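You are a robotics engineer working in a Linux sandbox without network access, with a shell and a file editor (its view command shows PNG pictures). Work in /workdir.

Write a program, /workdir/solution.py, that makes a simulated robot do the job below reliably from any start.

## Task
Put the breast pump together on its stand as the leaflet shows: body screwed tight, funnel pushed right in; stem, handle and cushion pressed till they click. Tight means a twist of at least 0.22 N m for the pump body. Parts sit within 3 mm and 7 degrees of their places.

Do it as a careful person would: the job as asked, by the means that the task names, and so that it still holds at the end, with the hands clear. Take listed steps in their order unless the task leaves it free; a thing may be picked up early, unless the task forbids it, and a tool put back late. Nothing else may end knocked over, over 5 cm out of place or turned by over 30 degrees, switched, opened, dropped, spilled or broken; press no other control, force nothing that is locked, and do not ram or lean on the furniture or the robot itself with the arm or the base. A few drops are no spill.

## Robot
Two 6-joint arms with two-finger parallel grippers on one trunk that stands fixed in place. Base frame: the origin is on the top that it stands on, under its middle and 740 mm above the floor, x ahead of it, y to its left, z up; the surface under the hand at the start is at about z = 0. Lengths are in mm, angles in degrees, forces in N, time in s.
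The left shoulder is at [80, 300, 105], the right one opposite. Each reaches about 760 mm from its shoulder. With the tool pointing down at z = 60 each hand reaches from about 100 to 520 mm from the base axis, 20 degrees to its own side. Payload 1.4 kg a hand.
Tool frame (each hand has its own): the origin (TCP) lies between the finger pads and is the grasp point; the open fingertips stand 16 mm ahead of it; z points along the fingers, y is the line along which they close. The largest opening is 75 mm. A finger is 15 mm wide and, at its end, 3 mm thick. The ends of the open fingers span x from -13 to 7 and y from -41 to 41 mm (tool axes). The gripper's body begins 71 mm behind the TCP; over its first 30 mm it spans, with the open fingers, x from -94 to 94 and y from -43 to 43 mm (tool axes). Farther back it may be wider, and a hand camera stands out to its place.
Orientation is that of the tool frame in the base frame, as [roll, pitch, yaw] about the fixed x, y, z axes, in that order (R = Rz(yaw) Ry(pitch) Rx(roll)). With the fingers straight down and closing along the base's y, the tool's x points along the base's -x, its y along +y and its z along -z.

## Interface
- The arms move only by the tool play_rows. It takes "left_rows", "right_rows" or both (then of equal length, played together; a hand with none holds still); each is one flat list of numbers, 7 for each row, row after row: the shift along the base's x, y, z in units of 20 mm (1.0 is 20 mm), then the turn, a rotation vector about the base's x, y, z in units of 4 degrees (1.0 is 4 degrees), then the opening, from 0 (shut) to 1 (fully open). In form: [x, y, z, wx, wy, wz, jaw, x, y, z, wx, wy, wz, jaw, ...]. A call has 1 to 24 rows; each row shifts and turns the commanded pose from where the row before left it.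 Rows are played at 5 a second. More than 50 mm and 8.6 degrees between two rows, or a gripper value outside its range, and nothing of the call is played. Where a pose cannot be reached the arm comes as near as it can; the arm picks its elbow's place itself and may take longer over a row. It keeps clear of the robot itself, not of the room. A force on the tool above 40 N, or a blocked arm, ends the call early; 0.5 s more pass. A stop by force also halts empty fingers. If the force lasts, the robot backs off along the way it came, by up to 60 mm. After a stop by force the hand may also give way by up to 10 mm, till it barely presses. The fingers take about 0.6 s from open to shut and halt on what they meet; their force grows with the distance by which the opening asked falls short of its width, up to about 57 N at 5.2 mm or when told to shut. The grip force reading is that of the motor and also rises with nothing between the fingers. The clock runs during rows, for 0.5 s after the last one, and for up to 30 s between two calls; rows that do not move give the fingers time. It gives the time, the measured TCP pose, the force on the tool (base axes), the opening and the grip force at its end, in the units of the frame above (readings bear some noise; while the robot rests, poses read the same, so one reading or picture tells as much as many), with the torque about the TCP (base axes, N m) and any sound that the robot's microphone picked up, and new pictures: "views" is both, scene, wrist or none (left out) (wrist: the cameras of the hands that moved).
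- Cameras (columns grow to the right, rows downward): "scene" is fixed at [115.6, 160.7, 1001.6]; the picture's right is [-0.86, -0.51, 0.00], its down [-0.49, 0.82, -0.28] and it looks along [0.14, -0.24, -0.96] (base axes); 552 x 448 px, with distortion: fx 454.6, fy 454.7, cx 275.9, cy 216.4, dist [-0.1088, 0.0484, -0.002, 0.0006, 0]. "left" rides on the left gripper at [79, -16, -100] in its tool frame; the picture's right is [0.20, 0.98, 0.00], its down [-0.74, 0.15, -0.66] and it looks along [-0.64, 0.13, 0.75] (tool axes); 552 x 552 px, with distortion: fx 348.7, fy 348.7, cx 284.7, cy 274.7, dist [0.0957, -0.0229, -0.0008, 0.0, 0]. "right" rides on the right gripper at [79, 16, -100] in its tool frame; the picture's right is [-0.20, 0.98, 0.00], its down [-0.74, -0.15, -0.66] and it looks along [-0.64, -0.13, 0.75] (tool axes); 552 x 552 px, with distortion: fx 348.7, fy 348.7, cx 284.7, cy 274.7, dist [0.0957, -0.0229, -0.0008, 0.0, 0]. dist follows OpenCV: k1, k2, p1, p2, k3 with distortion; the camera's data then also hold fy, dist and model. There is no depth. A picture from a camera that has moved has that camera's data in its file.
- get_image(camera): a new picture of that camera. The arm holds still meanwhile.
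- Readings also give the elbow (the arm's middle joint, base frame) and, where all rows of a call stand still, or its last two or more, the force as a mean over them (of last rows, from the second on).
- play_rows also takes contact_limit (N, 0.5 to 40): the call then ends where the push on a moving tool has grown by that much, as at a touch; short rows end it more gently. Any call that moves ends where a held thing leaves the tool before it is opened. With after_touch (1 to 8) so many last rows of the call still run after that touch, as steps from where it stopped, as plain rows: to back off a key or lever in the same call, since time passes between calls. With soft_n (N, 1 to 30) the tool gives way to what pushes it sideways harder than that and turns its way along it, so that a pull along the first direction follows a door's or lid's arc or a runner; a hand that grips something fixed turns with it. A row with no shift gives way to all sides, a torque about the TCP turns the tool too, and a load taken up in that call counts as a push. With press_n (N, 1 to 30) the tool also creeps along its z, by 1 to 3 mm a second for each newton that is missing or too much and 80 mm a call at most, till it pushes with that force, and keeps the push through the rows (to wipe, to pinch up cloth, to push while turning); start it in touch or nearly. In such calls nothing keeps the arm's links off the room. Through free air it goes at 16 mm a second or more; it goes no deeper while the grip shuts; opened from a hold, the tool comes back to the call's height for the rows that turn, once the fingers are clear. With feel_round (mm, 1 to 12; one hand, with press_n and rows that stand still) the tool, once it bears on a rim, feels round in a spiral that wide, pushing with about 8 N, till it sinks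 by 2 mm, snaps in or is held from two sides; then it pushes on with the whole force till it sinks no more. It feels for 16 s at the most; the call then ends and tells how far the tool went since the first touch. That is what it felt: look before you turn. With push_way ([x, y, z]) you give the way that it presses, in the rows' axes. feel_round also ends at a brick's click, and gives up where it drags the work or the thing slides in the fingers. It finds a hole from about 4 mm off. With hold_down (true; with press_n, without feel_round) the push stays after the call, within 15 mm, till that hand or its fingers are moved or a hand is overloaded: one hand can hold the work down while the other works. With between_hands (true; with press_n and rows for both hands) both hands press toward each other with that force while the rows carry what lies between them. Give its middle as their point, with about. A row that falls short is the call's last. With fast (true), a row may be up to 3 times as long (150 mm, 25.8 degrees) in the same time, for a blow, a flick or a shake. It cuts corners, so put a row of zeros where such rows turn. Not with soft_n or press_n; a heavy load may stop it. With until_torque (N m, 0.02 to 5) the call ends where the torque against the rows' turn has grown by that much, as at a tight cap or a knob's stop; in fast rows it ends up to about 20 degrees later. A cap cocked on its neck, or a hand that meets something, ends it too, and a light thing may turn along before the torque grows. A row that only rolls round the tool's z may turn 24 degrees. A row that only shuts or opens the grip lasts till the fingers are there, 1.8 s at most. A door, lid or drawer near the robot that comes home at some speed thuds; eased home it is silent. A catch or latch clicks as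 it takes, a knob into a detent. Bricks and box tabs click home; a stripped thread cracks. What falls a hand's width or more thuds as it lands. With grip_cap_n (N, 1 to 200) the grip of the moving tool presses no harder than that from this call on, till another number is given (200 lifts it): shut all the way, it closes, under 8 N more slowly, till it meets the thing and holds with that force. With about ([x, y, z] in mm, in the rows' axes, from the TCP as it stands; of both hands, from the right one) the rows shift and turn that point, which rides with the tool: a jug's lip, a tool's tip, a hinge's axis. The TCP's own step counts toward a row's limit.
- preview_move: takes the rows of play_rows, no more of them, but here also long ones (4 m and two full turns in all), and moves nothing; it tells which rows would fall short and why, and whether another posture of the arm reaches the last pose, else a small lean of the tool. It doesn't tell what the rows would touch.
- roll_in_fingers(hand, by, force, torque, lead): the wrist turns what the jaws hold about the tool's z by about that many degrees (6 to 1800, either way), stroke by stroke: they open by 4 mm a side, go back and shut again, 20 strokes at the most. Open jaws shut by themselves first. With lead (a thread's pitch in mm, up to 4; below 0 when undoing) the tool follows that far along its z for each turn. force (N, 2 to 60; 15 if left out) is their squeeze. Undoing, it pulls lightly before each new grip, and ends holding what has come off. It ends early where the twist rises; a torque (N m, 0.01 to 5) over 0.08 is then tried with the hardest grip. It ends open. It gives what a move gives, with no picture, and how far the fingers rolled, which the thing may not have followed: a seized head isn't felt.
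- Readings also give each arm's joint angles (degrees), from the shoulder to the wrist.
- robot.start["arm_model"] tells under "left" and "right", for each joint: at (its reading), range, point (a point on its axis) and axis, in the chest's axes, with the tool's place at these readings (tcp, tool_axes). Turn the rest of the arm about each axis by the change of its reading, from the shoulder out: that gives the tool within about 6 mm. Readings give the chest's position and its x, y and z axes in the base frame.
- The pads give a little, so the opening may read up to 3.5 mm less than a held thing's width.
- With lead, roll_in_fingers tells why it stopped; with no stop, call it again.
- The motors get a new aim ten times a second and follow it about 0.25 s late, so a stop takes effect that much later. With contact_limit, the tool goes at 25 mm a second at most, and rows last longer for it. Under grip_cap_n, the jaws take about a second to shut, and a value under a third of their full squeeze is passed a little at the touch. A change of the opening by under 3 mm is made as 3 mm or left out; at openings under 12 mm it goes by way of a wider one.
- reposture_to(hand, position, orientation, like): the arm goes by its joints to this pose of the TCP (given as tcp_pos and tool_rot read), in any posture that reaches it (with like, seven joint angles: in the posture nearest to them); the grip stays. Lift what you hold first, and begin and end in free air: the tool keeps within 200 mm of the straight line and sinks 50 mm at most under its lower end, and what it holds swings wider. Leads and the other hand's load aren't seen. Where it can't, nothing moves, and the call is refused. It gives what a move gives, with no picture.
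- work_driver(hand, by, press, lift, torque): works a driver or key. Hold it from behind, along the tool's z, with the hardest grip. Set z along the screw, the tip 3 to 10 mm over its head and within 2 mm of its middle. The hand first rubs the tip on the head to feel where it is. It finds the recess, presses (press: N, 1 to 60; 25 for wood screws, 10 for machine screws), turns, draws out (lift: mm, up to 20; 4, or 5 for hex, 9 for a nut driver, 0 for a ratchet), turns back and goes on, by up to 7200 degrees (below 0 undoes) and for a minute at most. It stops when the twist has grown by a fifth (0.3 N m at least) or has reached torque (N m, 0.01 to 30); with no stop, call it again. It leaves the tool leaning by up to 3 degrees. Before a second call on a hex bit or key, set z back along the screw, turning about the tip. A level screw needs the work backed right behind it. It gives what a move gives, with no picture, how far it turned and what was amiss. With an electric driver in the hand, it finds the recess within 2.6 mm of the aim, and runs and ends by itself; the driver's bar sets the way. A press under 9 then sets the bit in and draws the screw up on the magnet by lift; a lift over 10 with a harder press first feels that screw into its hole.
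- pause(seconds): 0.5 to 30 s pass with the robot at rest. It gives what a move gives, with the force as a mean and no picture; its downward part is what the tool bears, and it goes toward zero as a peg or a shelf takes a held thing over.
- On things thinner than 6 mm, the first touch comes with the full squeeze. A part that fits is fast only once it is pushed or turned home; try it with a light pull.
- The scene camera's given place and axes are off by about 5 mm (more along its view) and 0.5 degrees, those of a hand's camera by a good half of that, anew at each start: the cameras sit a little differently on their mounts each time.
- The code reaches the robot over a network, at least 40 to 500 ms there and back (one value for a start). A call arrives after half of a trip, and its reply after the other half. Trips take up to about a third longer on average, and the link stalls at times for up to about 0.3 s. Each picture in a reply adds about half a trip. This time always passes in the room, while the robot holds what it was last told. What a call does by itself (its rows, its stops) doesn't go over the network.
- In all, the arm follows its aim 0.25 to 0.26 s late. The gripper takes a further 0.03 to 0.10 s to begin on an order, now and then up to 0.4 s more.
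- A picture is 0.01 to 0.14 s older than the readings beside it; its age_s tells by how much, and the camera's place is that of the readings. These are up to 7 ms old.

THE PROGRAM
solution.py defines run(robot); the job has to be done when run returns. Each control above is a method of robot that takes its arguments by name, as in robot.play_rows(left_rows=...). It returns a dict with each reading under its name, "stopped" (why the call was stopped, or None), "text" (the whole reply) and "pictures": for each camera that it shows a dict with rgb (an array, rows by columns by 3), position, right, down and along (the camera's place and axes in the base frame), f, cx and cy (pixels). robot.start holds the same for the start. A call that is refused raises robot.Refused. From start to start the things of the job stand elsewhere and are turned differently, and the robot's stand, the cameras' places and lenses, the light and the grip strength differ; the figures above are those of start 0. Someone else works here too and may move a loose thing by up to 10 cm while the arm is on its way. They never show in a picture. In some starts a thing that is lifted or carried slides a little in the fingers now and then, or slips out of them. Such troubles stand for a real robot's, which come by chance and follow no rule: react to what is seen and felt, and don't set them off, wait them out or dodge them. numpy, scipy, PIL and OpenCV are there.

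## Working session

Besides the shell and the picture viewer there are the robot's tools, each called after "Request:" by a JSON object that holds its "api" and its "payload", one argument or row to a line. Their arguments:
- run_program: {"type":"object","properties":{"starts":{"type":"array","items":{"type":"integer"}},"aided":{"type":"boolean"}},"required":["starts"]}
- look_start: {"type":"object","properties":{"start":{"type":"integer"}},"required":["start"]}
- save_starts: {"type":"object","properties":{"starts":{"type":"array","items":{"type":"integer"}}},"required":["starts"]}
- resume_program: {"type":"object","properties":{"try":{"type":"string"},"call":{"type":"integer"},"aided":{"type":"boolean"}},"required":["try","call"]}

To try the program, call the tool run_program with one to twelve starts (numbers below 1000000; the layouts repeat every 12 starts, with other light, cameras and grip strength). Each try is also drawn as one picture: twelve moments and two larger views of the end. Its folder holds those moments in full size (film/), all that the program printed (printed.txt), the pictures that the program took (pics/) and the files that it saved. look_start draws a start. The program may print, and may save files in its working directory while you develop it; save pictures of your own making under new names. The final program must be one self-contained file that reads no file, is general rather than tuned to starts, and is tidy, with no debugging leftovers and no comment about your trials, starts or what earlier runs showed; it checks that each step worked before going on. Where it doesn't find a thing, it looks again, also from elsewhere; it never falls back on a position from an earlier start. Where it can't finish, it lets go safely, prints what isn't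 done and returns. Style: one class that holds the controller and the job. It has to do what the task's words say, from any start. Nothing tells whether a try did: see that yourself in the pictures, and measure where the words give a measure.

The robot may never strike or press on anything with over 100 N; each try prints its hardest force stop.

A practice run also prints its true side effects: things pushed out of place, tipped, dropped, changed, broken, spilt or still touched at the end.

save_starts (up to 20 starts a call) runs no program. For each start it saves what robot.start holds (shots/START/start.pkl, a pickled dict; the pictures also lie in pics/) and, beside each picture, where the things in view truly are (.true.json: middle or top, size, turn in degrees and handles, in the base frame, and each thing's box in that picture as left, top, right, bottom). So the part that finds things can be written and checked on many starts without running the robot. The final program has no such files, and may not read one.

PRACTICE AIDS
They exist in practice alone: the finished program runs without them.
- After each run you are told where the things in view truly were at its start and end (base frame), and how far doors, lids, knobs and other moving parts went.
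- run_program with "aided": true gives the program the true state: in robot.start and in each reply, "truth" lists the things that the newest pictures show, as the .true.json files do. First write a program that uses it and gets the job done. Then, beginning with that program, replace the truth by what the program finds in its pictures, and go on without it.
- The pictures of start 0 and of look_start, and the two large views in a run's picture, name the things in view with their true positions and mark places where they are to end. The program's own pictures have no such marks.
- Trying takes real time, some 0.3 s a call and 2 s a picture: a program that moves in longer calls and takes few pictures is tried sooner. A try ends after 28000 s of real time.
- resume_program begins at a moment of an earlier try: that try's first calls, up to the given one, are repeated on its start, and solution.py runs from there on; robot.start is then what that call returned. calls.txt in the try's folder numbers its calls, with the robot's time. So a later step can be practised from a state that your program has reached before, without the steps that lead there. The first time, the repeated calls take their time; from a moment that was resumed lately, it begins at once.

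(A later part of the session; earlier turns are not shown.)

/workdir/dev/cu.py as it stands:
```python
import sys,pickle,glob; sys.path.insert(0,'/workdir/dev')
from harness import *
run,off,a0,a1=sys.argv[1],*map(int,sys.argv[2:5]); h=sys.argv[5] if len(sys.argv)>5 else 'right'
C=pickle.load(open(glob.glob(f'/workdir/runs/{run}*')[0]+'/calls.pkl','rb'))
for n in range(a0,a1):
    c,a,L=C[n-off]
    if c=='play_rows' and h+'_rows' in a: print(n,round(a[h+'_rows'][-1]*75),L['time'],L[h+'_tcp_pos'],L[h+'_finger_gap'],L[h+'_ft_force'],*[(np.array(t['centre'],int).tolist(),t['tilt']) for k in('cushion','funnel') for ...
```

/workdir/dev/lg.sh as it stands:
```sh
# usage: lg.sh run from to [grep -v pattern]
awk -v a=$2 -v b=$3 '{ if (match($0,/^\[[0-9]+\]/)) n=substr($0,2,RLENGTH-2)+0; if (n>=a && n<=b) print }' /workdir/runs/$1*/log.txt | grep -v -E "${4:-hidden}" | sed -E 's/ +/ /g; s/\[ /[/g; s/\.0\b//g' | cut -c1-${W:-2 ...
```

```bash
cd /workdir && python3 dev/rel3.py 073; python3 dev/cu.py 073 461 487 500; W=150 sh dev/lg.sh 073_start13 490 600 "hidden|tray|scene stand| find |\] F[0-9]|funnel q|handle q" | cut -c1-130 | head -6
```

```text
/073_start13 r n 3 Fz 1.9 drop -1.4 dt 1.7 pump moved 4 tilt 57>55>57 c54
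487 0 795.5 [286.6, -115.3, 189.6] 40.5 [-0.9, -1.2, -0.7] ([294, -100, 185], 53) ([312, -75, 165], 57) 
490 0 798.5 [289.8, -110.1, 185.7] 40.5 [1.2, 0.1, 2.0] ([298, -95, 182], 56) ([313, -74, 165], 56) 
491 0 799.8 [291.4, -107.7, 186.7] 40.5 [-2.1, -2.8, 1.7] ([299, -92, 183], 55) ([314, -72, 166], 55) 
492 75 801.5 [292.0, -106.3, 188.1] 75.0 [-1.6, 0.2, -0.3] ([297, -101, 180], 54) ([314, -78, 164], 57) 
493 75 803.2 [278.7, -125.6, 205.2] 75.0 [-0.4, 0.5, -0.6] ([296, -106, 178], 48) ([314, -78, 164], 57) 
495 33 810.1 [278.3, -126.1, 206.3] 33.3 [-0.7, 0.1, -0.1] ([296, -106, 178], 48) ([314, -78, 164], 57) 
496 33 811.8 [283.4, -123.5, 192.4] 33.3 [1.0, 1.0, 1.7] ([296, -106, 178], 48) ([314, -78, 164], 57) 
498 33 814.1 [285.5, -118.9, 190.3] 33.3 [1.4, 1.2, 2.3] ([296, -106, 178], 48) ([314, -78, 164], 57) 
[497] right cushion q0.35 s0.84 sur16 [-0.5 -3.1 -0. 12.3 1.3 0.1] d157 r2.7 e[5.9 13.2 2.5] t48
[497] right cushion q0.38 s0.89 sur5 [-3.6 -4.4 -0.1 8.2 -2.9 2.3] d157 r-1.8 e[5.9 13.2 2.5] t48
[497] right cushion q0.38 s0.90 sur1 [-3.6 -4.5 -2. 8.2 -3. 2.4] d157 r-1.9 e[5.9 13.2 2.5] t48
[498] GRASP handle left cost 1.4 lean 56 
[506] gap 48.7
[527] right cushion q0.41 s0.99 sur5 [-4.3 -5.2 0.1 0.1 -5.9 1.4] d166 r-3.9 e[11.8 8.2 2.5] t48
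```

```bash
cd /workdir && W=170 sh dev/lg.sh 073_start13 497 600 "hidden|tray|scene stand| find |\] F[0-9] |F1|F2" | cut -c1-140 | tail -n +5 | head -40;  python3 dev/cu.py 073 461 533 560
```

```text
[497] right cushion q0.38 s0.89 sur5 [-3.6 -4.4 -0.1 8.2 -2.9 2.3] d157 r-1.8 e[5.9 13.2 2.5] t48
[497] right cushion q0.38 s0.90 sur1 [-3.6 -4.5 -2. 8.2 -3. 2.4] d157 r-1.9 e[5.9 13.2 2.5] t48
[498] GRASP handle left cost 1.4 lean 56 
[500] left handle q0.61 s0.53 sur25 [0. -0. 3. 0.3 0.1 0.5] d136 r-0.9 e[4.5 2.3 -0.8] t0
[500] left handle q0.63 s0.56 sur1 [-0.2 -0.4 3.4 0.6 0.1 0.5] d136 r-1.1 e[4.5 2.3 -0.8] t0
[503] left handle q0.64 s0.66 sur4 [-0.2 0.9 -0.4 -1. 0.7 0.6] d126 r0.5 e[3.6 3.1 -0.4] t0
[506] gap 48.7
[519] F30 [-11.6 -21.9 18.4] off [-2.5 9.1 -2.6] gap 33.2 | H [6.3 17.1 12.6] [-4.2 -2.9 -2.6]
[520] F32 [-13.3 -21.9 18.5] off [-2.7 9.6 -2.8] gap 33 | H [6.3 19.1 13. ] [-4.4 -3.1 -2.8]
[521] F34 [-13.7 -23.3 19.1] off [-3.1 9.9 -3. ] gap 32.9 | H [10.4 19.1 16. ] [-5.1 -3.6 -3.1]
[527] right funnel q0.39 s0.47 sur2 [0.6 -1. 0.4 -0.7 -1.5 1.5] d184 r-2.4 e[5.4 1. 0.2] t57
[527] right funnel q0.40 s0.50 sur3 [0.6 -1.1 0.2 -0.8 -2.4 3.4] d184 r-4.6 e[5.4 1. 0.2] t57
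[527] right funnel q0.39 s0.57 sur0 [0.7 -0.8 -0.4 -1.1 -3.7 5.9] d184 r-7.4 e[5.4 1. 0.2] t57
[527] right cushion q0.41 s0.99 sur5 [-4.3 -5.2 0.1 0.1 -5.9 1.4] d166 r-3.9 e[11.8 8.2 2.5] t48
[527] right cushion q0.42 s0.99 sur2 [-4.6 -5.6 0. 0.2 -6.2 1.5] d166 r-4.1 e[11.8 8.2 2.5] t48
[527] right cushion q0.42 s0.99 sur2 [-4.7 -5.7 -0.5 0.3 -6.4 1.7] d166 r-4.3 e[11.8 8.2 2.5] t48
[527] PLACE cushion [True] [2.7 -0.1 6.5] true [290, -101, 178] z[142, 214] t48 y-56 err [8.6 7.5 -0.1] t51 y-47
[527] TROUBLE the cushion is not home []
[533] right cushion q0.74 s1.00 sur8 [0.1 -4.3 -0. 1.2 -3.6 10.2] d201 r-10 e[8.6 7.5 -0.1] t48
[533] PLACE cushion [None, True] [4.9 7. 9.8] true [290, -101, 178] z[142, 214] t48 y-56 err [3.4 1.6 1.8] t50.5 y-50
[536] right funnel q0.58 s0.34 sur3 [-0.5 -0.7 0.3 -1. -0.1 1. ] d175 r-0.8 e[3.5 0.2 -0.2] t57
[536] right cushion q0.31 s0.85 sur3 [-1. -2.1 -0. 0.8 -0. -1.7] d158 r1.5 e[9.8 7.5 1.7] t48
[536] right cushion q0.40 s0.76 sur4 [0. -5.7 -0.3 5.7 1. -1.8] d158 r2.6 e[9.8 7.5 1.7] t48
[536] right cushion q0.41 s0.75 sur1 [0.1 -6.3 -2. 6. 1.2 -1.9] d158 r2.8 e[9.8 7.5 1.7] t48
[544] GRASP handle left cost 1.5 lean 56 
[546] left handle q0.30 s0.55 sur54 [-1.2 -1.8 0.6 6.9 -2.5 3.2] d134 r-6.3 e[-0.5 3.5 -0.3] t0
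[546] left handle q0.22 s0.52 sur22 [0.7 0.9 -4. 5.9 -4.4 -1.2] d134 r-2.8 e[-0.5 3.5 -0.3] t0
[546] left handle q0.21 s0.49 sur3 [0.3 2.7 -2.1 6. -7.3 -2.4] d134 r-1.5 e[-0.5 3.5 -0.3] t0
[547] TROUBLE the handle is not where it was [('poke', 1805), ('press_home', 1753), ('grasp', 1507), ('miss', 1380)]
[547] gap 75
[551] FOUND stand scene 0.61 [344.3 -30. 0. ] true [342, -32, 12] z[0, 24] t0 y67 err [2.3 2. 0. ] t0 y3
[554] right funnel q0.59 s0.35 sur0 [-0.1 0.8 0.8 -0.4 -0.5 0.1] d221 r0 e[4. 2.7 -0. ] t58
[554] right cushion q0.65 s1.00 sur3 [0.6 -3.1 0.4 -2.2 0.6 6.3] d201 r-6.9 e[6.5 1.8 -1. ] t58
[554] PLACE cushion [None, True] [1.3 4.4 2.9] true [293, -94, 180] z[141, 220] t58 y-48 err [2.7 0.4 2.2] t56.4 y-44
[557] right funnel q0.57 s0.39 sur3 [1.3 -0.7 -0.8 1. 0.3 1.6] d173 r-1.6 e[3.5 1.9 0.2] t58
[557] right cushion q0.61 s0.93 sur13 [1.5 -1.8 0.8 0.6 -1.8 3.3] d156 r-3.9 e[5.7 2.9 0.2] t58
[566] GRASP handle left cost 1.5 lean 56 
[568] left handle q0.42 s0.49 sur13 [0.3 -0.6 -3.7 -0.7 -4.7 1.8] d132 r2.2 e[-1.1 3.9 0.6] t0
[568] left handle q0.27 s0.48 sur24 [-0.2 1.8 -5.2 4.9 -5.8 -3.3] d132 r-0.6 e[-1.1 3.9 0.6] t0
[568] left handle q0.35 s0.46 sur13 [-4.2 1.5 1.6 2.7 -12.9 -5.7] d132 r4.1 e[-1.1 3.9 0.6] t0
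534 33 871.0 [268.7, -125.6, 253.0] 32.8 [-0.5, -0.8, 1.6] ([290, -101, 178], 48) ([310, -74, 164], 57) 
535 33 873.5 [279.9, -124.7, 192.4] 32.8 [-0.4, 0.2, 1.7] ([290, -101, 178], 48) ([310, -74, 164], 57) 
537 0 876.2 [279.7, -124.1, 192.2] 0.0 [1.0, -0.7, 0.3] ([290, -101, 178], 48) ([310, -74, 164], 57) 
538 0 877.2 [269.2, -136.7, 174.8] 0.0 [0.8, 1.0, 1.7] ([290, -101, 178], 48) ([310, -74, 164], 57) 
539 0 878.3 [267.9, -137.3, 173.5] 0.0 [1.3, 0.8, 0.4] ([290, -101, 178], 48) ([310, -74, 164], 57) 
540 0 881.2 [277.1, -125.4, 162.4] 0.0 [0.3, -1.2, 1.7] ([295, -89, 186], 61) ([312, -69, 167], 56) 
541 0 884.1 [268.6, -137.0, 173.9] 0.0 [0.6, 1.9, -1.0] ([293, -94, 180], 58) ([309, -73, 164], 58) 
542 33 885.8 [268.3, -137.3, 174.3] 33.0 [1.4, 1.0, 0.2] ([293, -94, 180], 58) ([309, -73, 164], 58) 
543 33 886.9 [281.5, -117.8, 191.1] 33.0 [-1.4, -2.3, -2.3] ([293, -94, 180], 58) ([309, -73, 164], 58) 
544 33 887.9 [282.8, -118.2, 191.7] 33.0 [0.7, 1.1, 1.4] ([293, -94, 180], 58) ([309, -73, 164], 58) 
548 33 896.2 [282.8, -118.2, 227.1] 33.0 [0.0, -0.5, -2.4] ([293, -94, 180], 58) ([309, -73, 164], 58) 
550 33 904.6 [225.2, -340.4, 224.8] 33.0 [1.1, -0.3, 0.1] ([293, -94, 180], 58) ([309, -73, 164], 58) 
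553 75 908.7 [269.8, -122.0, 256.1] 74.9 [-0.4, 0.1, -1.4] ([293, -94, 180], 58) ([309, -73, 164], 58) 
555 33 911.1 [270.3, -122.5, 256.1] 33.2 [0.8, -0.3, -0.6] ([293, -94, 180], 58) ([309, -73, 164], 58) 
556 33 913.6 [280.2, -120.8, 195.3] 33.2 [0.6, 1.0, 1.0] ([293, -94, 180], 58) ([309, -73, 164], 58) 
558 0 915.9 [279.6, -120.0, 195.0] 0.0 [0.9, -0.2, 0.2] ([293, -94, 180], 58) ([309, -73, 164], 58) 
559 0 917.0 [268.2, -136.9, 172.1] 0.0 [0.8, 1.0, 0.8] ([293, -94, 180], 58) ([309, -73, 164], 58) 
```

```bash
cd /workdir; cp dev/pump_061.py solution.py; wc -l src/*.py; ls dev | head -80; grep -n "def " src/g_job.py
```

```text
   235 src/a_geometry.py
   157 src/b_shapes.py
   159 src/c_things.py
   210 src/d_pictures.py
   453 src/e_core.py
   178 src/f_search.py
   671 src/g_job.py
  2063 total
__pycache__
aims.py
base.py
build.sh
calls.py
cl.py
col.py
crop.py
crop2.py
cu.py
cw.py
ed.py
exp.py
fake.py
fallen.py
fallen2.py
fe.py
fits.py
fitset.py
fric.py
fs_058_start80.pkl
fs_058_start81.pkl
fs_058_start82.pkl
fs_058_start83.pkl
fs_058_start84.pkl
fs_058_start85.pkl
fs_058_start86.pkl
fs_058_start87.pkl
fs_058_start88.pkl
fs_058_start89.pkl
fs_058_start90.pkl
fs_058_start91.pkl
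fs_061_start105.pkl
fs_061_start92.pkl
fs_061_start97.pkl
fst.py
full.py
fv.py
fv2.py
gather.py
harness.py
hm.py
hm2.py
hv.py
job.py
k1.py
k2.py
kin.py
lag.py
lag2.py
leaf.py
lg.sh
lo.py
m1.py
m2.py
m3.py
m4.py
m5.py
m6.py
m7.py
mont.py
mp.py
obs.pkl
opens.py
param.py
plot.py
pump.py
pump_061.py
r1.py
refit.py
rel.py
rel2.py
rel3.py
replay.py
res.sh
rests.py
rr.py
s1.py
s2.py
sag.py
3:    def viewpoint(self, hand, point, reach, apart_from=None):
23:    def middle(self, name):
26:    def nearest_hand(self, point):
29:    def nearest_tool(self, point):
32:    def go_to_see(self, hand, point, reach, apart_from=None):
40:    def inspect(self, hand, *names, reach=200):
44:    def rate_grips(self, hand, name, part_poses, grips, way_out, wanted=True, force=0 * UP, berth=None):
62:    def cheapest(self, hand, grips, cost):
67:    def seat(self, name):
70:    def way_off(self, name):
74:    def grips(self, name):
78:    def rate_taking(self, hand, name):
82:    def rate_giving(self, hand, name, grips, spins=0, wanted=True):
87:    def choose_grip(self, name, taking=None):
102:    def grasp(self, name, grip, height):
108:        def tool(above):
127:    def take_up(self, name, grip):
143:    def pick(self, name):
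157:    def open_spot(self, name):
164:    def lay_over(self, name):
191:    def centre_in_fingers(self, hand, name):
201:    def let_go(self, hand, onto, way_out):
219:    def put_back(self, hand):
223:        def tool(above):
238:    def tool_for(self, hand, name, aim, height):
242:    def offset(self, name):
248:    def watch(self, cameras, name):
254:    def peek(self, hand, name):
263:    def insert(self, hand, name):
300:    def slide_in(self, hand, name, aim, cameras):
319:    def jostle(self, times=1):
327:    def bearing(self, hand, T, way, force):
332:    def press(self, hand, T, way, forces):
343:    def ease_off(self, poses):
350:    def choose_hold(self, hand, way):
357:    def press_home(self, hand, name, push, ahead):
370:    def draw_back(self, hand, way, opening=FULL_GAP):
374:    def rate_hold(self, hand, T):
380:    def choose_poke(self):
389:    def pat(self, name, grip):
399:    def poke(self, name, askew):
419:    def imagined(self):
425:    def best_stroke(self, hand, wanted, force, berth=None):
439:    def stroke(self, wanted, force=0):
454:    def end_stroke(self, hand, T):
463:    def choose_twist(self):
480:    def tighten(self):
499:    def screw(self):
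508:    def straighten(self):
533:    def rate_turn(self, angle, taking):
544:    def turn_pump(self):
564:    def put_in(self, name):
579:    def shows_in_place(self, name):
594:    def is_home(self, name):
606:    def mount(self, name):
624:    def withdraw(self):
639:    def attempt(self, step, *arguments):
651:    def run(self):
670:def run(robot):
```

```bash
cd /workdir; cat src/g_job.py
```

```text
    # ------------------------------------------------------------ gripping

    def viewpoint(self, hand, point, reach, apart_from=None):
        """A free tool pose from which the hand's camera sees a point from about this far, below the fingers."""
        bearing = heading(point - SHOULDER[hand])
        swing, tilt, far = (g.ravel() for g in np.meshgrid(np.arange(-75, 76, 15), np.arange(0, 71, 10), (1, 1.2, 1.5)))
        sight = unit(np.array([0, -0.36, 1]))
        ahead = apply(camera_mount(hand), np.outer(far * reach, sight))
        T = shift(point) @ aimed(bearing + swing, tilt) @ shift(-ahead)
        q = self.solve(hand, T)
        cost = np.abs(swing) / 90 + np.abs(tilt - 25) / 40 + 3 * far
        eyes = apply(T, camera_mount(hand)[:3, 3])
        if apart_from is not None:
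            cost += np.abs(angle_between(eyes - point, apart_from - point) - 90) / 25
        centres, radii = self.balls(OTHER[hand], self.arms[OTHER[hand]].q, self.arms[OTHER[hand]].gap)
        cost += 2 * hidden_by_balls(np.c_[centres, radii + 5][radii > 5], point, eyes).any(1)
        around = [name for name in self.things() if distance(self.solids([name]), point[None])[0] > 25]
        cost += 2 * hidden(self.solids(around), point, eyes)
        fine = np.flatnonzero((leeway(q) > 4) & (eyes[:, 2] > 0.3 * far * reach))
        fine = fine[self.clearance(hand, q[fine], FULL_GAP, laden=True, berth=30) > 20] if len(fine) else fine
        return T[fine[cost[fine].argmin()]] if len(fine) else None

    def middle(self, name):
        return apply(self.where(name), SKINS[name].mean(0))

    def nearest_hand(self, point):
        return min(SIDE, key=lambda hand: norm(SHOULDER[hand] - point))

    def nearest_tool(self, point):
        return min(SIDE, key=lambda hand: norm(self.where(hand)[:3, 3] - point))

    def go_to_see(self, hand, point, reach, apart_from=None):
        """Takes a hand's camera to where it sees a point; tells whether there is such a place."""
        T, arm = self.viewpoint(hand, point, reach, apart_from), self.arms[hand]
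        if T is not None:
            arm.opening = arm.opening if arm.held else FULL_GAP
            self.travel(hand, T)
        return T is not None

    def inspect(self, hand, *names, reach=200):
        """Measures these things from where a hand's camera sees the last of them."""
        return self.look(hand, *names) if self.go_to_see(hand, self.middle(names[-1]), reach) else [None] * len(names)

    def rate_grips(self, hand, name, part_poses, grips, way_out, wanted=True, force=0 * UP, berth=None):
        """Cost of holding a part at these poses in these grips, of pushing it and of the way out; inf if impossible."""
        tools = part_poses @ grips.pose
        shape, tools = tools.shape[:-2], tools.reshape(-1, 4, 4)
        opening = np.broadcast_to(grips.opening, shape).ravel()
        q = self.solve(hand, shift(np.multiply.outer((0, 0.5, 1), way_out[None])) @ tools)
        left = np.minimum(leeway(q).min(0), leeway(q[0] + joint_give(hand, q[0], force)))
        cost = np.where((left > 3) & np.broadcast_to(wanted, shape).ravel(), 3 / np.maximum(left, 1), np.inf)
        for gap in np.unique(opening):
            k = np.flatnonzero(np.isfinite(cost) & (opening == gap))
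            if len(k):
                room = self.clearance(hand, q[:, k].reshape(-1, 6), gap, [name], berth=berth).reshape(3, -1).min(0)
                cost[k] += np.where(room > 0.5, 1.5 / np.maximum(room, 0.5), np.inf)
        for T in self.shunned:
            alike = angle_between(tools[:, :3, :3].swapaxes(1, 2), T[:3, :3].T).max(1) < 25
            cost += 4 * (alike & (norm(tools[:, :3, 3] - T[:3, 3], axis=1) < 30))
        return (cost + np.nan_to_num(np.abs(q[0, :, 4] - 90) / 90 + np.abs(q[0, :, 5]) / 200)).reshape(shape)

    def cheapest(self, hand, grips, cost):
        k = np.unravel_index(cost.argmin(), cost.shape)
        return Record(cost=cost[k], hand=hand, pose=grips.pose[k], width=grips.width[k[0], 0],
                      opening=grips.opening[k[0], 0])

    def seat(self, name):
        return self.where(PARTS[name].on) @ PARTS[name].seat

    def way_off(self, name):
        """The direction in which a part comes away from where it is."""
        return self.seat(name)[:3, 2] if name == 'funnel' and self.nodes[name].parent == 'body' else UP

    def grips(self, name):
        """The grips on a part; the port of a body that lies on its side is in the way of the usual ones."""
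        return SKIRT_GRIPS if name == 'body' and self.where(name)[2, 2] < 0.5 else GRIPS[name]

    def rate_taking(self, hand, name):
        grips, way_out = self.grips(name), self.way_off(name) * (PARTS[name].lift + 15)
        return grips.cost + self.rate_grips(hand, name, self.where(name), grips, way_out, np.isfinite(grips.cost))

    def rate_giving(self, hand, name, grips, spins=0, wanted=True):
        part, seat = PARTS[name], self.seat(name)
        force = -min(part.push, FIRM_PUSH) * seat[:3, 2]
        return self.rate_grips(hand, name, seat @ rz(spins), grips, seat[:3, 2] * (part.depth + 15), wanted, force)

    def choose_grip(self, name, taking=None):
        """The hand and grip that suit both taking a part up and putting it in its place."""
        options = []
        for hand in SIDE:
            take = taking[hand] if taking else self.rate_taking(hand, name)
            wanted = np.isfinite(take) if PARTS[name].keyed else np.isfinite(take).any(1)[:, None]
            give = self.rate_giving(hand, name, self.grips(name), wanted=wanted)
            give = give if PARTS[name].keyed else give.min(1, keepdims=True)
            grip = self.cheapest(hand, self.grips(name), take + give)
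            if name == 'funnel' and np.isfinite(grip.cost):
                spin = SPINS[self.rate_giving(hand, name, grip, SPINS).argmin()]
                grip.cost += self.rate_hold(hand, self.seat(name) @ rz(spin) @ grip.pose)
            options.append(grip)
        return least_costly(options)

    def grasp(self, name, grip, height):
        """Comes down on a thing from this height, watching it, and closes the fingers on it."""
        hand, arm, part = grip.hand, self.arms[grip.hand], PARTS[name]
        if not np.isfinite(grip.cost):
            raise Trouble(f'there is no way to grip the {name}')

        def tool(above):
            return shift(above * self.way_off(name)) @ self.where(name) @ grip.pose

        arm.opening = grip.opening
        self.travel(hand, tool(height))
        seen = self.look(hand, name)
        if seen == [False] and not (name in self.seated and any(self.look(hand, *self.lineage(name)[1:3]))):
            self.miss(name)
        self.settle(hand, tool(height), 1.5)
        self.move(hand, tool(3))
        if not any(seen + self.look(hand, name)) and name not in self.seated:
            self.miss(name)
        self.settle(hand, tool(0), 0.6)
        self.set_opening(hand, 0, grip_cap_n=part.squeeze)
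        if not (0.5 * grip.width if part.squeeze < 200 else grip.width - 4.5) < arm.gap < grip.width + 3:
            self.shunned.append(tool(0))
            self.unsettle(name)
            raise Trouble(f'the fingers missed the {name}')

    def take_up(self, name, grip):
        """Grips a part and lifts it clear."""
        part, hand, arm, way = PARTS[name], grip.hand, self.arms[grip.hand], self.way_off(name)
        self.rest(OTHER[hand], self.middle(name))
        self.grasp(name, grip, part.lift + 15)
        arm.held, arm.width, arm.source = name, grip.width, (self.nodes[name].parent, self.nodes[name].local, way)
        self.attach(name, hand)
        self.loosen(name, scatter((2, 3, 2, 0.7, 1.5, 0.7), grip.pose))
        self.centre_in_fingers(hand, name)
        self.move(hand, shift(way * (part.lift + 15)) @ self.where(hand), 3 if part.floppy else 8)
        self.check_held(hand)
        if part.floppy:
            self.unsettle(name)
        if self.look(hand, name) == [False]:
            self.unsettle(name)

    def pick(self, name):
        """Takes a close look at a part and takes it up; gives the hand that holds it."""
        grip = self.choose_grip(name)
        hand = grip.hand if np.isfinite(grip.cost) else self.nearest_hand(self.middle(name))
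        self.rest(OTHER[hand], self.middle(name))
        self.examine(hand, name)
        for _ in range(3):
            grip = self.choose_grip(name)
            if np.isfinite(grip.cost) or name not in self.toppled:
                break
            self.examine(self.lay_over(name), name)
        self.take_up(name, grip)
        return grip.hand

    def open_spot(self, name):
        """A place on the bare table near a part, with room all round."""
        spots = TABLE[(np.abs(TABLE[:, :2] - (260, 0)) < (70, 480)).all(1)]
        others = np.concatenate([apply(self.where(thing), SKINS[thing]) for thing in self.things() if thing != name])
        room = cdist(spots[:, :2], others[:, :2]).min(1) * [self.floor(spot)[0] is None for spot in spots]
        return spots[(room.clip(max=100) - 0.1 * norm(spots - self.middle(name), axis=1)).argmax()]

    def lay_over(self, name):
        """Pinches a fallen part and lays it down so that it can be gripped for its place; gives the hand."""
        pinches = grips_of(name, [(*WAISTS[name], None, 7)], range(-175, 180, 5), pinch=True)
        T, spot, options = self.where(name), self.open_spot(name), []
        level = np.abs((T @ pinches.pose)[..., 2, 1]) < (0.6 if name in LOPSIDED else 0.08)
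        taking = {hand: self.rate_grips(hand, name, T, pinches, 35 * UP, level & np.isfinite(pinches.cost))
                  for hand in SIDE}
        sides = [(tilt, spin) for tilt, spin in RESTS[name] if 40 < tilt < 100]
        for (rest, spin), yaw, tilt in product(sides, range(0, 360, 30), (0, 80, 100)):
            lying = attitude(name, rz(yaw) @ ry(max(tilt, rest)) @ rz(spin)).pose
            lying = shift(spot - apply(lying, UP * WAISTS[name][1]) * (1, 1, 0)) @ lying
            if not tilt:
                plan = self.imagined()
                plan.put(name, None, lying, ON_TRAY)
                later = plan.choose_grip(name).cost
            for hand, spins in product(SIDE, [0 * SPINS] if name in LOPSIDED else [-SPINS, 180 - SPINS]):
                cost = taking[hand] + later + max(tilt - rest, 0) / 20
                cost += self.rate_grips(hand, name, lying @ rz(spins), pinches, 35 * UP, np.isfinite(cost))
                options.append((self.cheapest(hand, pinches, cost), lying @ rz(spins[cost.min(0).argmin()])))
        grip, lying = min(options, key=lambda option: option[0].cost)
        if not np.isfinite(grip.cost):
            self.miss(name)
        self.take_up(name, grip)
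        self.arms[grip.hand].source = None, lying, UP
        self.put_back(grip.hand)
        return grip.hand

    def centre_in_fingers(self, hand, name):
        """Takes in that the closed fingers hold a round part with its axis midway between them."""
        G = self.relative(name, hand)[0]
        pad = inv(G) @ shift((0, 0, 8))
        axis = unit(G[:3, 2] * (1, 0, 1))
        straight = G @ to_pose(np.r_[G[:3, :3].T @ np.cross(G[:3, 2], axis) * np.degrees(1), 0, 0, 0])
        straight = shift((0, -apply(straight, UP * pad[2, 3])[1], 0)) @ straight
        frame = rise(pad[2, 3]) @ rz(heading(pad[:3, 1]) - 90)
        self.observe(name, hand, straight, np.linalg.inv(scatter((1.5, 1e3, 1e3, 1e3, 0.4, 1e3), frame)))

    def let_go(self, hand, onto, way_out):
        """Opens the hand and draws it back; the part is then taken to rest on the given thing."""
        arm = self.arms[hand]
        name, arm.held = arm.held, None
        self.attach(name, onto)
        self.loosen(name, scatter((3, 3, 1, 3, 3, 3) if PARTS[name].floppy else (1.5, 1.5, 1, 0.7, 0.7, 1.5)))
        for caught in range(5):
            if caught:
                # The tips are inside the rim of the part's place, which they would drag along.
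                self.set_opening(hand, 0)
                self.retreat(hand, 3 * unit(way_out))
            self.set_opening(hand, min(FULL_GAP, arm.width + 18))
            if arm.gap > arm.width + 4:
                break
        self.retreat(hand, way_out)
        if 'thud' in self.heard:
            self.lose(name)

    def put_back(self, hand):
        """Sets a held part down where it was taken from."""
        name, (parent, local, way) = self.arms[hand].held, self.arms[hand].source

        def tool(above):
            return shift(above * way) @ self.where(parent) @ local @ inv(self.relative(name, hand)[0])

        self.rest(OTHER[hand], tool(0)[:3, 3])
        self.travel(hand, tool(PARTS[name].lift + 15))
        self.look(hand, *filter(None, (parent, name)))
        self.settle(hand, tool(PARTS[name].lift))
        self.move(hand, tool(1), 3)
        self.heard = ''
        self.let_go(hand, parent, way * (PARTS[name].lift + 15))
        self.met.add(name)
        self.toppled.add(name)

    # ------------------------------------------------------------ putting in

    def tool_for(self, hand, name, aim, height):
        """The tool's pose when the held part is this far short of its place, which aim turns and shifts."""
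        return self.seat(name) @ aim @ rise(height) @ inv(self.relative(name, hand)[0])

    def offset(self, name):
        """How far a part is from its place: across, along its axis, and in tilt."""
        T = inv(self.seat(name)) @ self.where(name)
        middle = apply(T, UP * SKINS[name][:, 2].mean()) - UP * SKINS[name][:, 2].mean()
        return norm(middle[:2]), middle[2], angle_between(T[:3, 2], UP)

    def watch(self, cameras, name):
        """Measures what a held part goes on, and the part, with these cameras; gives the sightings of each."""
        names = dict.fromkeys(self.lineage(PARTS[name].on)[1::-1] + self.seated[-1:] + [name])
        sightings = np.array([self.look(camera, *names) for camera in cameras])
        return sightings[:, :-1].ravel(), sightings[:, -1]

    def peek(self, hand, name):
        """Looks from one side past the held part, which hides its place."""
        poses = rise(20) @ self.where(hand) @ shift([(0, -70, 0), (0, 70, 0)])
        poses = poses[leeway(self.solve(hand, poses)) > 2]
        room = self.clearance(hand, self.solve(hand, poses), laden=True) if len(poses) else [0]
        if max(room) > ROOM:
            self.travel(hand, poses[np.argmax(room)])
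            self.watch([hand], name)

    def insert(self, hand, name):
        """Brings the held part before its place, lines it up by both hands' cameras and slides it in; gives the aim."""
        part, helper = PARTS[name], OTHER[hand]
        spins = np.arange(0, 1 if part.keyed else 360, 5)
        held = Record(pose=inv(self.relative(name, hand)[0]), opening=min(FULL_GAP, self.arms[hand].width + 18))
        cost = self.rate_giving(hand, name, held, spins)
        if not np.isfinite(cost.min()):
            self.put_back(hand)
            raise Trouble(f'the {name} cannot be brought to its place in this grip')
< truncated lines 272-372 >
...(hand, way)

    def rate_hold(self, hand, T):
        """The cost of the other hand's hold while this one pushes into the port at T."""
        plan = self.imagined()
        plan.arms[hand].q = self.solve(hand, T)
        return plan.choose_hold(OTHER[hand], -self.seat('funnel')[:3, 2]).cost

    def choose_poke(self):
        seat, options = self.seat('cushion'), []
        for hand in SIDE:
            cost = self.rate_grips(hand, 'cushion', seat, POKE, 25 * seat[:3, 2], force=-FIRM_PUSH * seat[:3, 2])
            options.append(self.cheapest(hand, POKE, cost + POKE.cost))
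            if np.isfinite(cost.min()):
                options[-1].cost += self.rate_hold(hand, seat @ options[-1].pose)
        return least_costly(options)

    def pat(self, name, grip):
        """Sets the cushion square with shut fingers on its lower rim, which stands out when it has slid down."""
        hand, seat = grip.hand, self.seat(name)
        rim = seat @ shift(-CUSHION_RIM * unit(seat[2, :3] * (1, 1, 0)))
        self.set_opening(hand, 0)
        self.settle(hand, rim @ rise(29) @ grip.pose, 0.8)
        for height in (9, 29):
            self.move(hand, rim @ rise(height) @ grip.pose, 2)
        self.set_opening(hand, grip.opening)

    def poke(self, name, askew):
        """Presses the cushion home with the fingertips inside it; it does not click while a grip squashes it."""
        axis, grip = self.seat(name)[:3, 2], self.choose_poke()
        if not np.isfinite(grip.cost):
            raise Trouble(f'the {name} cannot be pressed')
        hand = grip.hand
        self.rest(OTHER[hand])
        self.nodes[name].local = PARTS[name].seat
        self.set_opening(hand, grip.opening, grip_cap_n=200)
        self.travel(hand, self.seat(name) @ rise(25) @ grip.pose)
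        self.look(hand, PARTS[name].on, name)
        if askew or self.offset(name)[2] > 3:
            self.pat(name, grip)
        self.settle(hand, self.seat(name) @ rise(18) @ grip.pose, 0.8)
        self.press_home(hand, name, max(FORCES), 13)
        self.draw_back(hand, 32 * axis, grip.opening - 8)
        self.nodes[name].local = PARTS[name].seat

    # ------------------------------------------------------------ screwing

    def imagined(self):
        """A copy of the estimate to plan with."""
        plan = copy(self)
        plan.nodes, plan.arms, plan.cov = deepcopy(self.nodes), deepcopy(self.arms), self.cov.copy()
        return plan

    def best_stroke(self, hand, wanted, force, berth=None):
        """The grip on the body from which a hand can turn it best by the wanted angle, and how far."""
        grips, way = GRIPS['body'], int(np.sign(wanted))
        cost = self.rate_grips(hand, 'body', self.where('body'), grips, UP * 20, force=-force * UP, berth=berth)
        reach = np.cumprod([np.roll(np.isfinite(cost), -way * k, 1) for k in range(20)], 0).sum(0) * 10 - 10
        reach = np.minimum(reach, abs(wanted))
        halfway = np.take_along_axis(cost, (np.arange(len(SPINS)) + way * (reach // 20).astype(int)) % len(SPINS), 1)
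        away = norm(self.where(hand)[:3, 3] - self.middle('body'))
        cost += grips.cost + halfway + (abs(wanted) - reach) / 7 + away / 100
        cost[reach < min(abs(wanted), TWIST)] = np.inf
        grip = self.cheapest(hand, grips, cost)
        grip.angle = way * reach.flat[cost.argmin()]
        return grip

    def stroke(self, wanted, force=0):
        """Turns the body once by up to the wanted angle, bearing down on it; gives the angle."""
        grip = least_costly(self.best_stroke(hand, wanted, force) for hand in SIDE)
        hand = grip.hand
        self.rest(OTHER[hand])
        self.grasp('body', grip, 20)
        T = self.where(hand)
        poses = spun(T, np.linspace(0, grip.angle, int(abs(grip.angle) // 5) + 2), self.where('body'))
        if force:
            self.play({hand: [self.bearing(hand, T, -UP, force)] * 2})
        self.play({hand: [self.bearing(hand, rise(-0.2 * force) @ P, -UP, force) for P in poses]})
        if force:
            self.ease_off({hand: poses[-1]})
        return self.end_stroke(hand, T)

    def end_stroke(self, hand, T):
        """Takes in how far the hand has turned the body since it was at T, and lets go; gives that angle."""
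        node, turned = self.nodes['body'], to_vector(self.where(hand) @ inv(T))[2]
        node.local = node.local @ rz(turned) @ rise(max(min(turned / 120, 0), min(-self.offset('body')[1], 0)))
        self.loosen('body', scatter((0.3, 0.3, 4, 0.2, 0.2, 0.7)))
        self.jostle(2)
        self.draw_back(hand, 20 * UP)
        return turned

    def choose_twist(self):
        """The grips for holding the bottle with one hand and twisting the body with the other."""
        pairs, bottle = [], self.where('bottle')
        for holder in SIDE:
            plan, cost = self.imagined(), SIDE_HOLD.cost
            for _ in range(2):
                cost = cost + plan.rate_grips(holder, 'bottle', bottle, SIDE_HOLD, 12 * UP, np.isfinite(cost)) / 2
                plan.nodes['body'].local = plan.nodes['body'].local @ rz(-TWIST)
            plan = self.imagined()
            for _ in range(12):
                hold = self.cheapest(holder, SIDE_HOLD, cost)
                if np.isfinite(hold.cost):
                    cost[:, cost.min(0).argmin()] = np.inf
                    plan.arms[holder].q, plan.arms[holder].gap = self.solve(holder, bottle @ hold.pose), hold.width
                    pairs.append((hold, plan.best_stroke(OTHER[holder], -TWIST, 0, BERTH)))
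        return min(pairs, key=lambda pair: pair[0].cost + pair[1].cost, default=(hold, hold))

    def tighten(self):
        """Twists the body while the other hand holds the bottle; tells whether it has become tight."""
        hold, grip = self.choose_twist()
        if not np.isfinite(hold.cost + grip.cost):
            return False
        hand, arm, holder = grip.hand, self.arms[grip.hand], self.arms[hold.hand]
        self.rest(hand)
        self.grasp('bottle', hold, 12)
        self.grasp('body', grip, 20)
        T, axis, before = self.where(hand), self.where('body'), arm.torque[2] - holder.torque[2]
        for angle in np.arange(1, TWIST, 1.0):
            self.follow(hand, [spun(T, -angle, axis)])
            twist = (arm.torque[2] - holder.torque[2] - before) / 2
            if twist > TIGHT:
                break
        self.end_stroke(hand, T)
        self.draw_back(hold.hand, 12 * UP)
        return twist > TIGHT

    def screw(self):
        """Runs the body down its thread, then tightens it."""
        for _ in range(20):
            down = self.screwed > THREAD
            if down and self.tighten():
                return self.straighten()
            self.screwed -= self.stroke(-70 if down else -150, SCREW_PUSH)
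        raise Trouble('the body does not get tight')

    def straighten(self):
        """Looks at the pump, and stands it upright where the bottle leans in the stand."""
        for _ in range(3):
            hand = self.nearest_hand(self.middle('body'))
            self.rest(OTHER[hand])
            self.jostle()
            if not any(self.inspect(hand, 'body', 'stand', 'bottle', reach=260)):
                self.miss('bottle')
            if self.offset('bottle')[2] < 2:
                return
            name = 'handle' if 'handle' in self.seated else 'body'
            grip = least_costly(self.cheapest(h, GRIPS[name], self.rate_taking(h, name)) for h in SIDE)
            self.rest(OTHER[grip.hand])
            self.grasp(name, grip, 30)
            bottle = self.nodes['bottle']
            upright = PARTS['bottle'].seat @ rz(heading(bottle.local[:3, 0]))
            T = self.where('stand') @ upright @ inv(self.where('bottle')) @ self.where(grip.hand)
            self.move(grip.hand, T, 3)
            self.heard = ''
            self.press(grip.hand, T, -UP, [6])
            self.ease_off({grip.hand: T})
            bottle.local = upright
            self.draw_back(grip.hand, 30 * UP)
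        raise Trouble('the bottle leans in the stand')

    def rate_turn(self, angle, taking):
        """What the steps that are left would cost with the body turned by this angle."""
        plan, cost = self.imagined(), abs(angle) / 400
        plan.nodes['body'].local = plan.nodes['body'].local @ rz(angle)
        for name in taking:
            cost += plan.choose_grip(name, taking[name]).cost
            if not np.isfinite(cost):
                return cost
            plan.nodes[name].parent, plan.nodes[name].local = PARTS[name].on, PARTS[name].seat
        return cost + plan.choose_poke().cost

    def turn_pump(self):
        """Turns the pump in its stand so that one hand can push into the port while the other holds against it."""
        taking = {name: {hand: self.rate_taking(hand, name) for hand in SIDE}
                  for name in ('handle', 'funnel', 'cushion')}
        hand = min(SIDE, key=lambda h: taking['funnel'][h].min())
        goals = heading(self.middle('body') - SHOULDER[hand]) + np.arange(-70, 71, 10)
        costs = np.array([self.rate_turn(wrap(goal - heading(self.where('body')[:3, 0])), taking) for goal in goals])
        if not np.isfinite(costs.min()):
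            raise Trouble('no turn of the pump lets the hands reach the port')
        goal = goals[np.convolve(np.pad(costs.clip(max=costs.min() + 8), 1, 'edge'), (1, 2, 1), 'valid').argmin()]
        for _ in range(6):
            angle = wrap(goal - heading(self.where('body')[:3, 0]))
            if abs(angle) < 5:
                return self.straighten()
            self.stroke(angle)
            self.look(self.nearest_tool(self.middle('body')), 'body')
        raise Trouble('the pump does not turn')

    # ------------------------------------------------------------ the leaflet's steps

    def put_in(self, name):
        """Takes a part, puts it in its place, presses it as hard as its grip allows, and lets go."""
        part = PARTS[name]
        hand = self.nodes[name].parent if self.nodes[name].parent in SIDE else self.pick(name)
        self.heard = ''
        aim = self.insert(hand, name)
        if part.push:
            self.press_home(hand, name, part.push, part.short - 1.5)
        elif part.floppy:
            # The pump is left free and pushed level, so that it gives way while the part springs back to its shape.
            home, level = self.tool_for(hand, name, aim, 0), unit(self.seat(name)[:3, 2] * (-1, -1, 0))
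            for ahead in (0, 3.5):
                self.move(hand, shift(ahead * level) @ home, 2)
        self.let_go(hand, part.on, self.seat(name)[:3, 2] * (part.lift + 10))

    def shows_in_place(self, name):
        """Tells whether a part shows in its place; looks from elsewhere in case of doubt."""
        part, hand, sightings = PARTS[name], self.nearest_tool(self.middle(name)), []
        slack = 4 if part.snaps else 2 if part.short else 0
        bounds = np.array([3.5, 3 + part.proud, 7]) + slack + np.multiply(part.on == 'bottle', ROCKING)
        self.loosen(name, scatter((1.5, 1.5, 0, 0.7, 0.7, 1.5)))
        for look in (partial(self.look, hand), partial(self.inspect, hand), partial(self.inspect, OTHER[hand])):
            sightings.append(look(part.on, name)[1])
            if sightings[-1] and (self.offset(name) < bounds).all():
                return True
            self.unsettle(name)
        if False in sightings and not any(sightings) and not self.clicked:
            self.lose(name)
        return False

    def is_home(self, name):
        """Tells whether a part has clicked if it should, and else whether it shows in its place."""
        part, there = PARTS[name], self.shows_in_place(name)
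        home = self.clicked if part.snaps else there
        if 'thud' in self.heard and not (there and home):
            self.lose(name)
        if home:
            seat = part.seat @ rise(part.proud)
            spin = rz(heading((inv(seat) @ self.nodes[name].local)[:3, 0]))
            self.observe(name, part.on, seat @ spin, np.diag([1, 1, 0, 3, 3, 2]))
        return home

    def mount(self, name):
        """Gets a part home; one that an earlier attempt has left at its place is looked at first."""
        part = PARTS[name]
        there = self.nodes[name].parent == part.on
        if not (there and self.is_home(name)):
            self.heard = ''
            if not (there and part.floppy):
                self.put_in(name)
            if part.floppy and not self.clicked:
                self.poke(name, askew=there)
            if self.holder:
                self.draw_back(self.holder, 30 * UP)
                self.holder = None
            if not self.is_home(name):
                raise Trouble(f'the {name} is not home')
        self.seated.append(name)
        self.clicked = False

    def withdraw(self):
        """Frees the hands of all but a well held part, draws them back from what is near, and folds the arms up."""
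        self.holder = None
        for hand, arm in self.arms.items():
            if not arm.held and arm.gap > arm.opening + 2:
                self.set_opening(hand, FULL_GAP, grip_cap_n=200)
            T = self.where(hand)
            ways = shift(35 * unit(np.r_[UP - np.multiply.outer((0, 1, 3), T[:3, 2]), [-T[:3, 2]]])) @ T
            ways = ways[leeway(self.solve(hand, ways)) > 1]
            if len(ways) and self.clearance(hand, arm.q[None], laden=True)[0] < 15:
                self.move(hand, ways[self.clearance(hand, self.solve(hand, ways), laden=True).argmax()], 6)
        for hand in sorted(SIDE, key=lambda h: bool(self.arms[h].held)):
            with suppress(Trouble):
                self.rest(hand)

    def attempt(self, step, *arguments):
        """Does a step, starting it over where it goes wrong."""
        for failures in range(TRIES):
            try:
                if failures:
                    self.withdraw()
                self.glance()
                return step(*arguments)
            except Trouble:
                if failures == TRIES - 1:
                    raise

    def run(self):
        steps = [(f'{name} in place', self.mount, name) for name in PARTS] + [('pump upright', self.straighten)]
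        steps[3:3] = [('body tight', self.screw), ('port turned to the hands', self.turn_pump)]
        try:
            for hand in SIDE:
                self.calibrate_mount(hand, self.robot.start['pictures'][hand])
            while steps:
                self.attempt(*steps[0][1:])
                steps.pop(0)
        except (Trouble, self.robot.Refused) as trouble:
            print(f'Stopped, since {trouble}. Not done:', ', '.join(step[0] for step in steps))
        for hand in SIDE:
            with suppress(Trouble, self.robot.Refused):
                self.withdraw()
                if self.arms[hand].held:
                    self.put_back(hand)
                    self.rest(hand)


def run(robot):
    PumpJob(robot).run()
```

```bash
cd /workdir; sed -n 263,380p src/g_job.py
```

```text
    def insert(self, hand, name):
        """Brings the held part before its place, lines it up by both hands' cameras and slides it in; gives the aim."""
        part, helper = PARTS[name], OTHER[hand]
        spins = np.arange(0, 1 if part.keyed else 360, 5)
        held = Record(pose=inv(self.relative(name, hand)[0]), opening=min(FULL_GAP, self.arms[hand].width + 18))
        cost = self.rate_giving(hand, name, held, spins)
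        if not np.isfinite(cost.min()):
            self.put_back(hand)
            raise Trouble(f'the {name} cannot be brought to its place in this grip')
        aim, cameras = rz(spins[cost.argmin()]), [hand]
        self.travel(hand, self.tool_for(hand, name, aim, part.depth + 15))
        self.check_held(hand)
        if not any(self.watch(cameras, name)[0]):
            self.peek(hand, name)
            self.travel(hand, self.tool_for(hand, name, aim, part.depth + 15))
        point = (2 * apply(self.seat(name), UP * (part.depth + 5)) + self.middle(part.on)) / 3
        if self.go_to_see(helper, point, 215, self.where(hand + ' camera')[:3, 3]):
            self.watch([helper], name)
            cameras.append(helper)
        for nudge in NUDGES:
            self.move(hand, self.tool_for(hand, name, aim, part.depth + 6))
            self.settle(hand, self.tool_for(hand, name, aim, part.depth + 4))
            place_seen, part_seen = self.watch(cameras, name)
            if all(seen is None for seen in place_seen):
                self.shunned.append(self.tool_for(hand, name, aim, 0))
                raise Trouble(f'the place for the {name} is hidden')
            if not any(place_seen):
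                self.miss(part.on)
            if not any(part_seen):
                self.check_held(hand)
                self.unsettle(name)
                raise Trouble(f'the {name} does not show in the fingers')
            self.settle(hand, self.tool_for(hand, name, aim @ nudge, part.depth + 2))
            if self.slide_in(hand, name, aim @ nudge, cameras):
                return aim
        raise Trouble(f'the {name} does not go in')

    def slide_in(self, hand, name, aim, cameras):
        """Tells whether the part went in; it backs out again where it did not."""
        part, start = PARTS[name], self.where(hand)
        height = part.depth + 2
        for goal in [part.depth - 8] * (part.depth - part.short > 15) + [part.short]:
            heights = np.linspace(height, goal, int((height - goal) / 2) + 2)[1:]
            done = self.follow(hand, self.tool_for(hand, name, aim, heights))
            self.check_held(hand)
            if height > part.depth:
                self.jostle()
                self.watch(cameras, name)
            height = goal
            if not done or self.offset(name)[1] > goal + 3:
                self.move(hand, start, 4)
                self.renew_aim(hand)
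                self.jostle()
                return False
        return True

    def jostle(self, times=1):
        """Allows for the bottle having rocked in the stand, and the stand having crept."""
        self.loosen('stand', times * scatter((0, 0, 0, 0.7, 0.7, 0)))
        if 'bottle' in self.seated:
            self.loosen('bottle', times * scatter((1, 1, 0, 0.4, 0.4, 0)))

    # ------------------------------------------------------------ pressing

    def bearing(self, hand, T, way, force):
        """Joint aims at which the tool stays on the line through T along way and pushes along it."""
        q = self.solve(hand, shift((self.where(hand) - T)[:3, 3] @ way * way) @ T)
        return q + self.arms[hand].trim + joint_give(hand, q, force * way)

    def press(self, hand, T, way, forces):
        """Pushes harder and harder, while the holder pushes back, till something is heard or gives way."""
        holder, held_at = self.holder, self.where(self.holder)
        for force in forces:
            paths = {hand: [self.bearing(hand, T, way, force)] * 2}
            if holder:
                q = self.solve(holder, shift(0.3 * force * brace(way)) @ held_at)
                paths[holder] = [q + self.arms[holder].trim + joint_give(holder, q, force * brace(way))] * 2
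            if not self.play(paths) or self.heard or (self.where(hand) - T)[:3, 3] @ way > 12 + force / 3:
                break

    def ease_off(self, poses):
        """Takes the load off these hands, which end at the given poses."""
        for _ in range(2):
            if self.play({hand: np.linspace(self.arms[hand].aim, self.solve(hand, T) + self.arms[hand].trim, 5)[1:]
                          for hand, T in poses.items()}):
                break

    def choose_hold(self, hand, way):
        """The best grip on the handle's cap for holding the pump against a push this way."""
        grips, T, force = GRIPS['handle'], self.where('handle'), FIRM_PUSH * brace(way)
        askew = angle_between((T @ grips.pose)[..., :3, 2], force)
        cost = self.rate_grips(hand, 'handle', T, grips, 30 * UP, np.isfinite(grips.cost) & (askew < 80), force, BERTH)
        return self.cheapest(hand, grips, cost + (askew / 30) ** 2)

    def press_home(self, hand, name, push, ahead):
        """Goes ahead and presses a part into its place; where that is sideways, the other hand holds the pump first."""
        way = -self.seat(name)[:3, 2]
        if way[2] > -0.9:
            self.grasp('handle', self.choose_hold(OTHER[hand], way), 30)
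            self.holder = OTHER[hand]
        if ahead > 1:
            self.move(hand, shift(ahead * way) @ self.where(hand), 2)
        poses = {h: self.where(h) for h in (hand, self.holder) if h}
        self.press(hand, poses[hand], way, [force for force in FORCES if force <= push])
        self.ease_off(poses)
        self.jostle()

    def draw_back(self, hand, way, opening=FULL_GAP):
        self.set_opening(hand, opening, grip_cap_n=200)
        self.retreat(hand, way)

    def rate_hold(self, hand, T):
        """The cost of the other hand's hold while this one pushes into the port at T."""
        plan = self.imagined()
        plan.arms[hand].q = self.solve(hand, T)
        return plan.choose_hold(OTHER[hand], -self.seat('funnel')[:3, 2]).cost

    def choose_poke(self):
```

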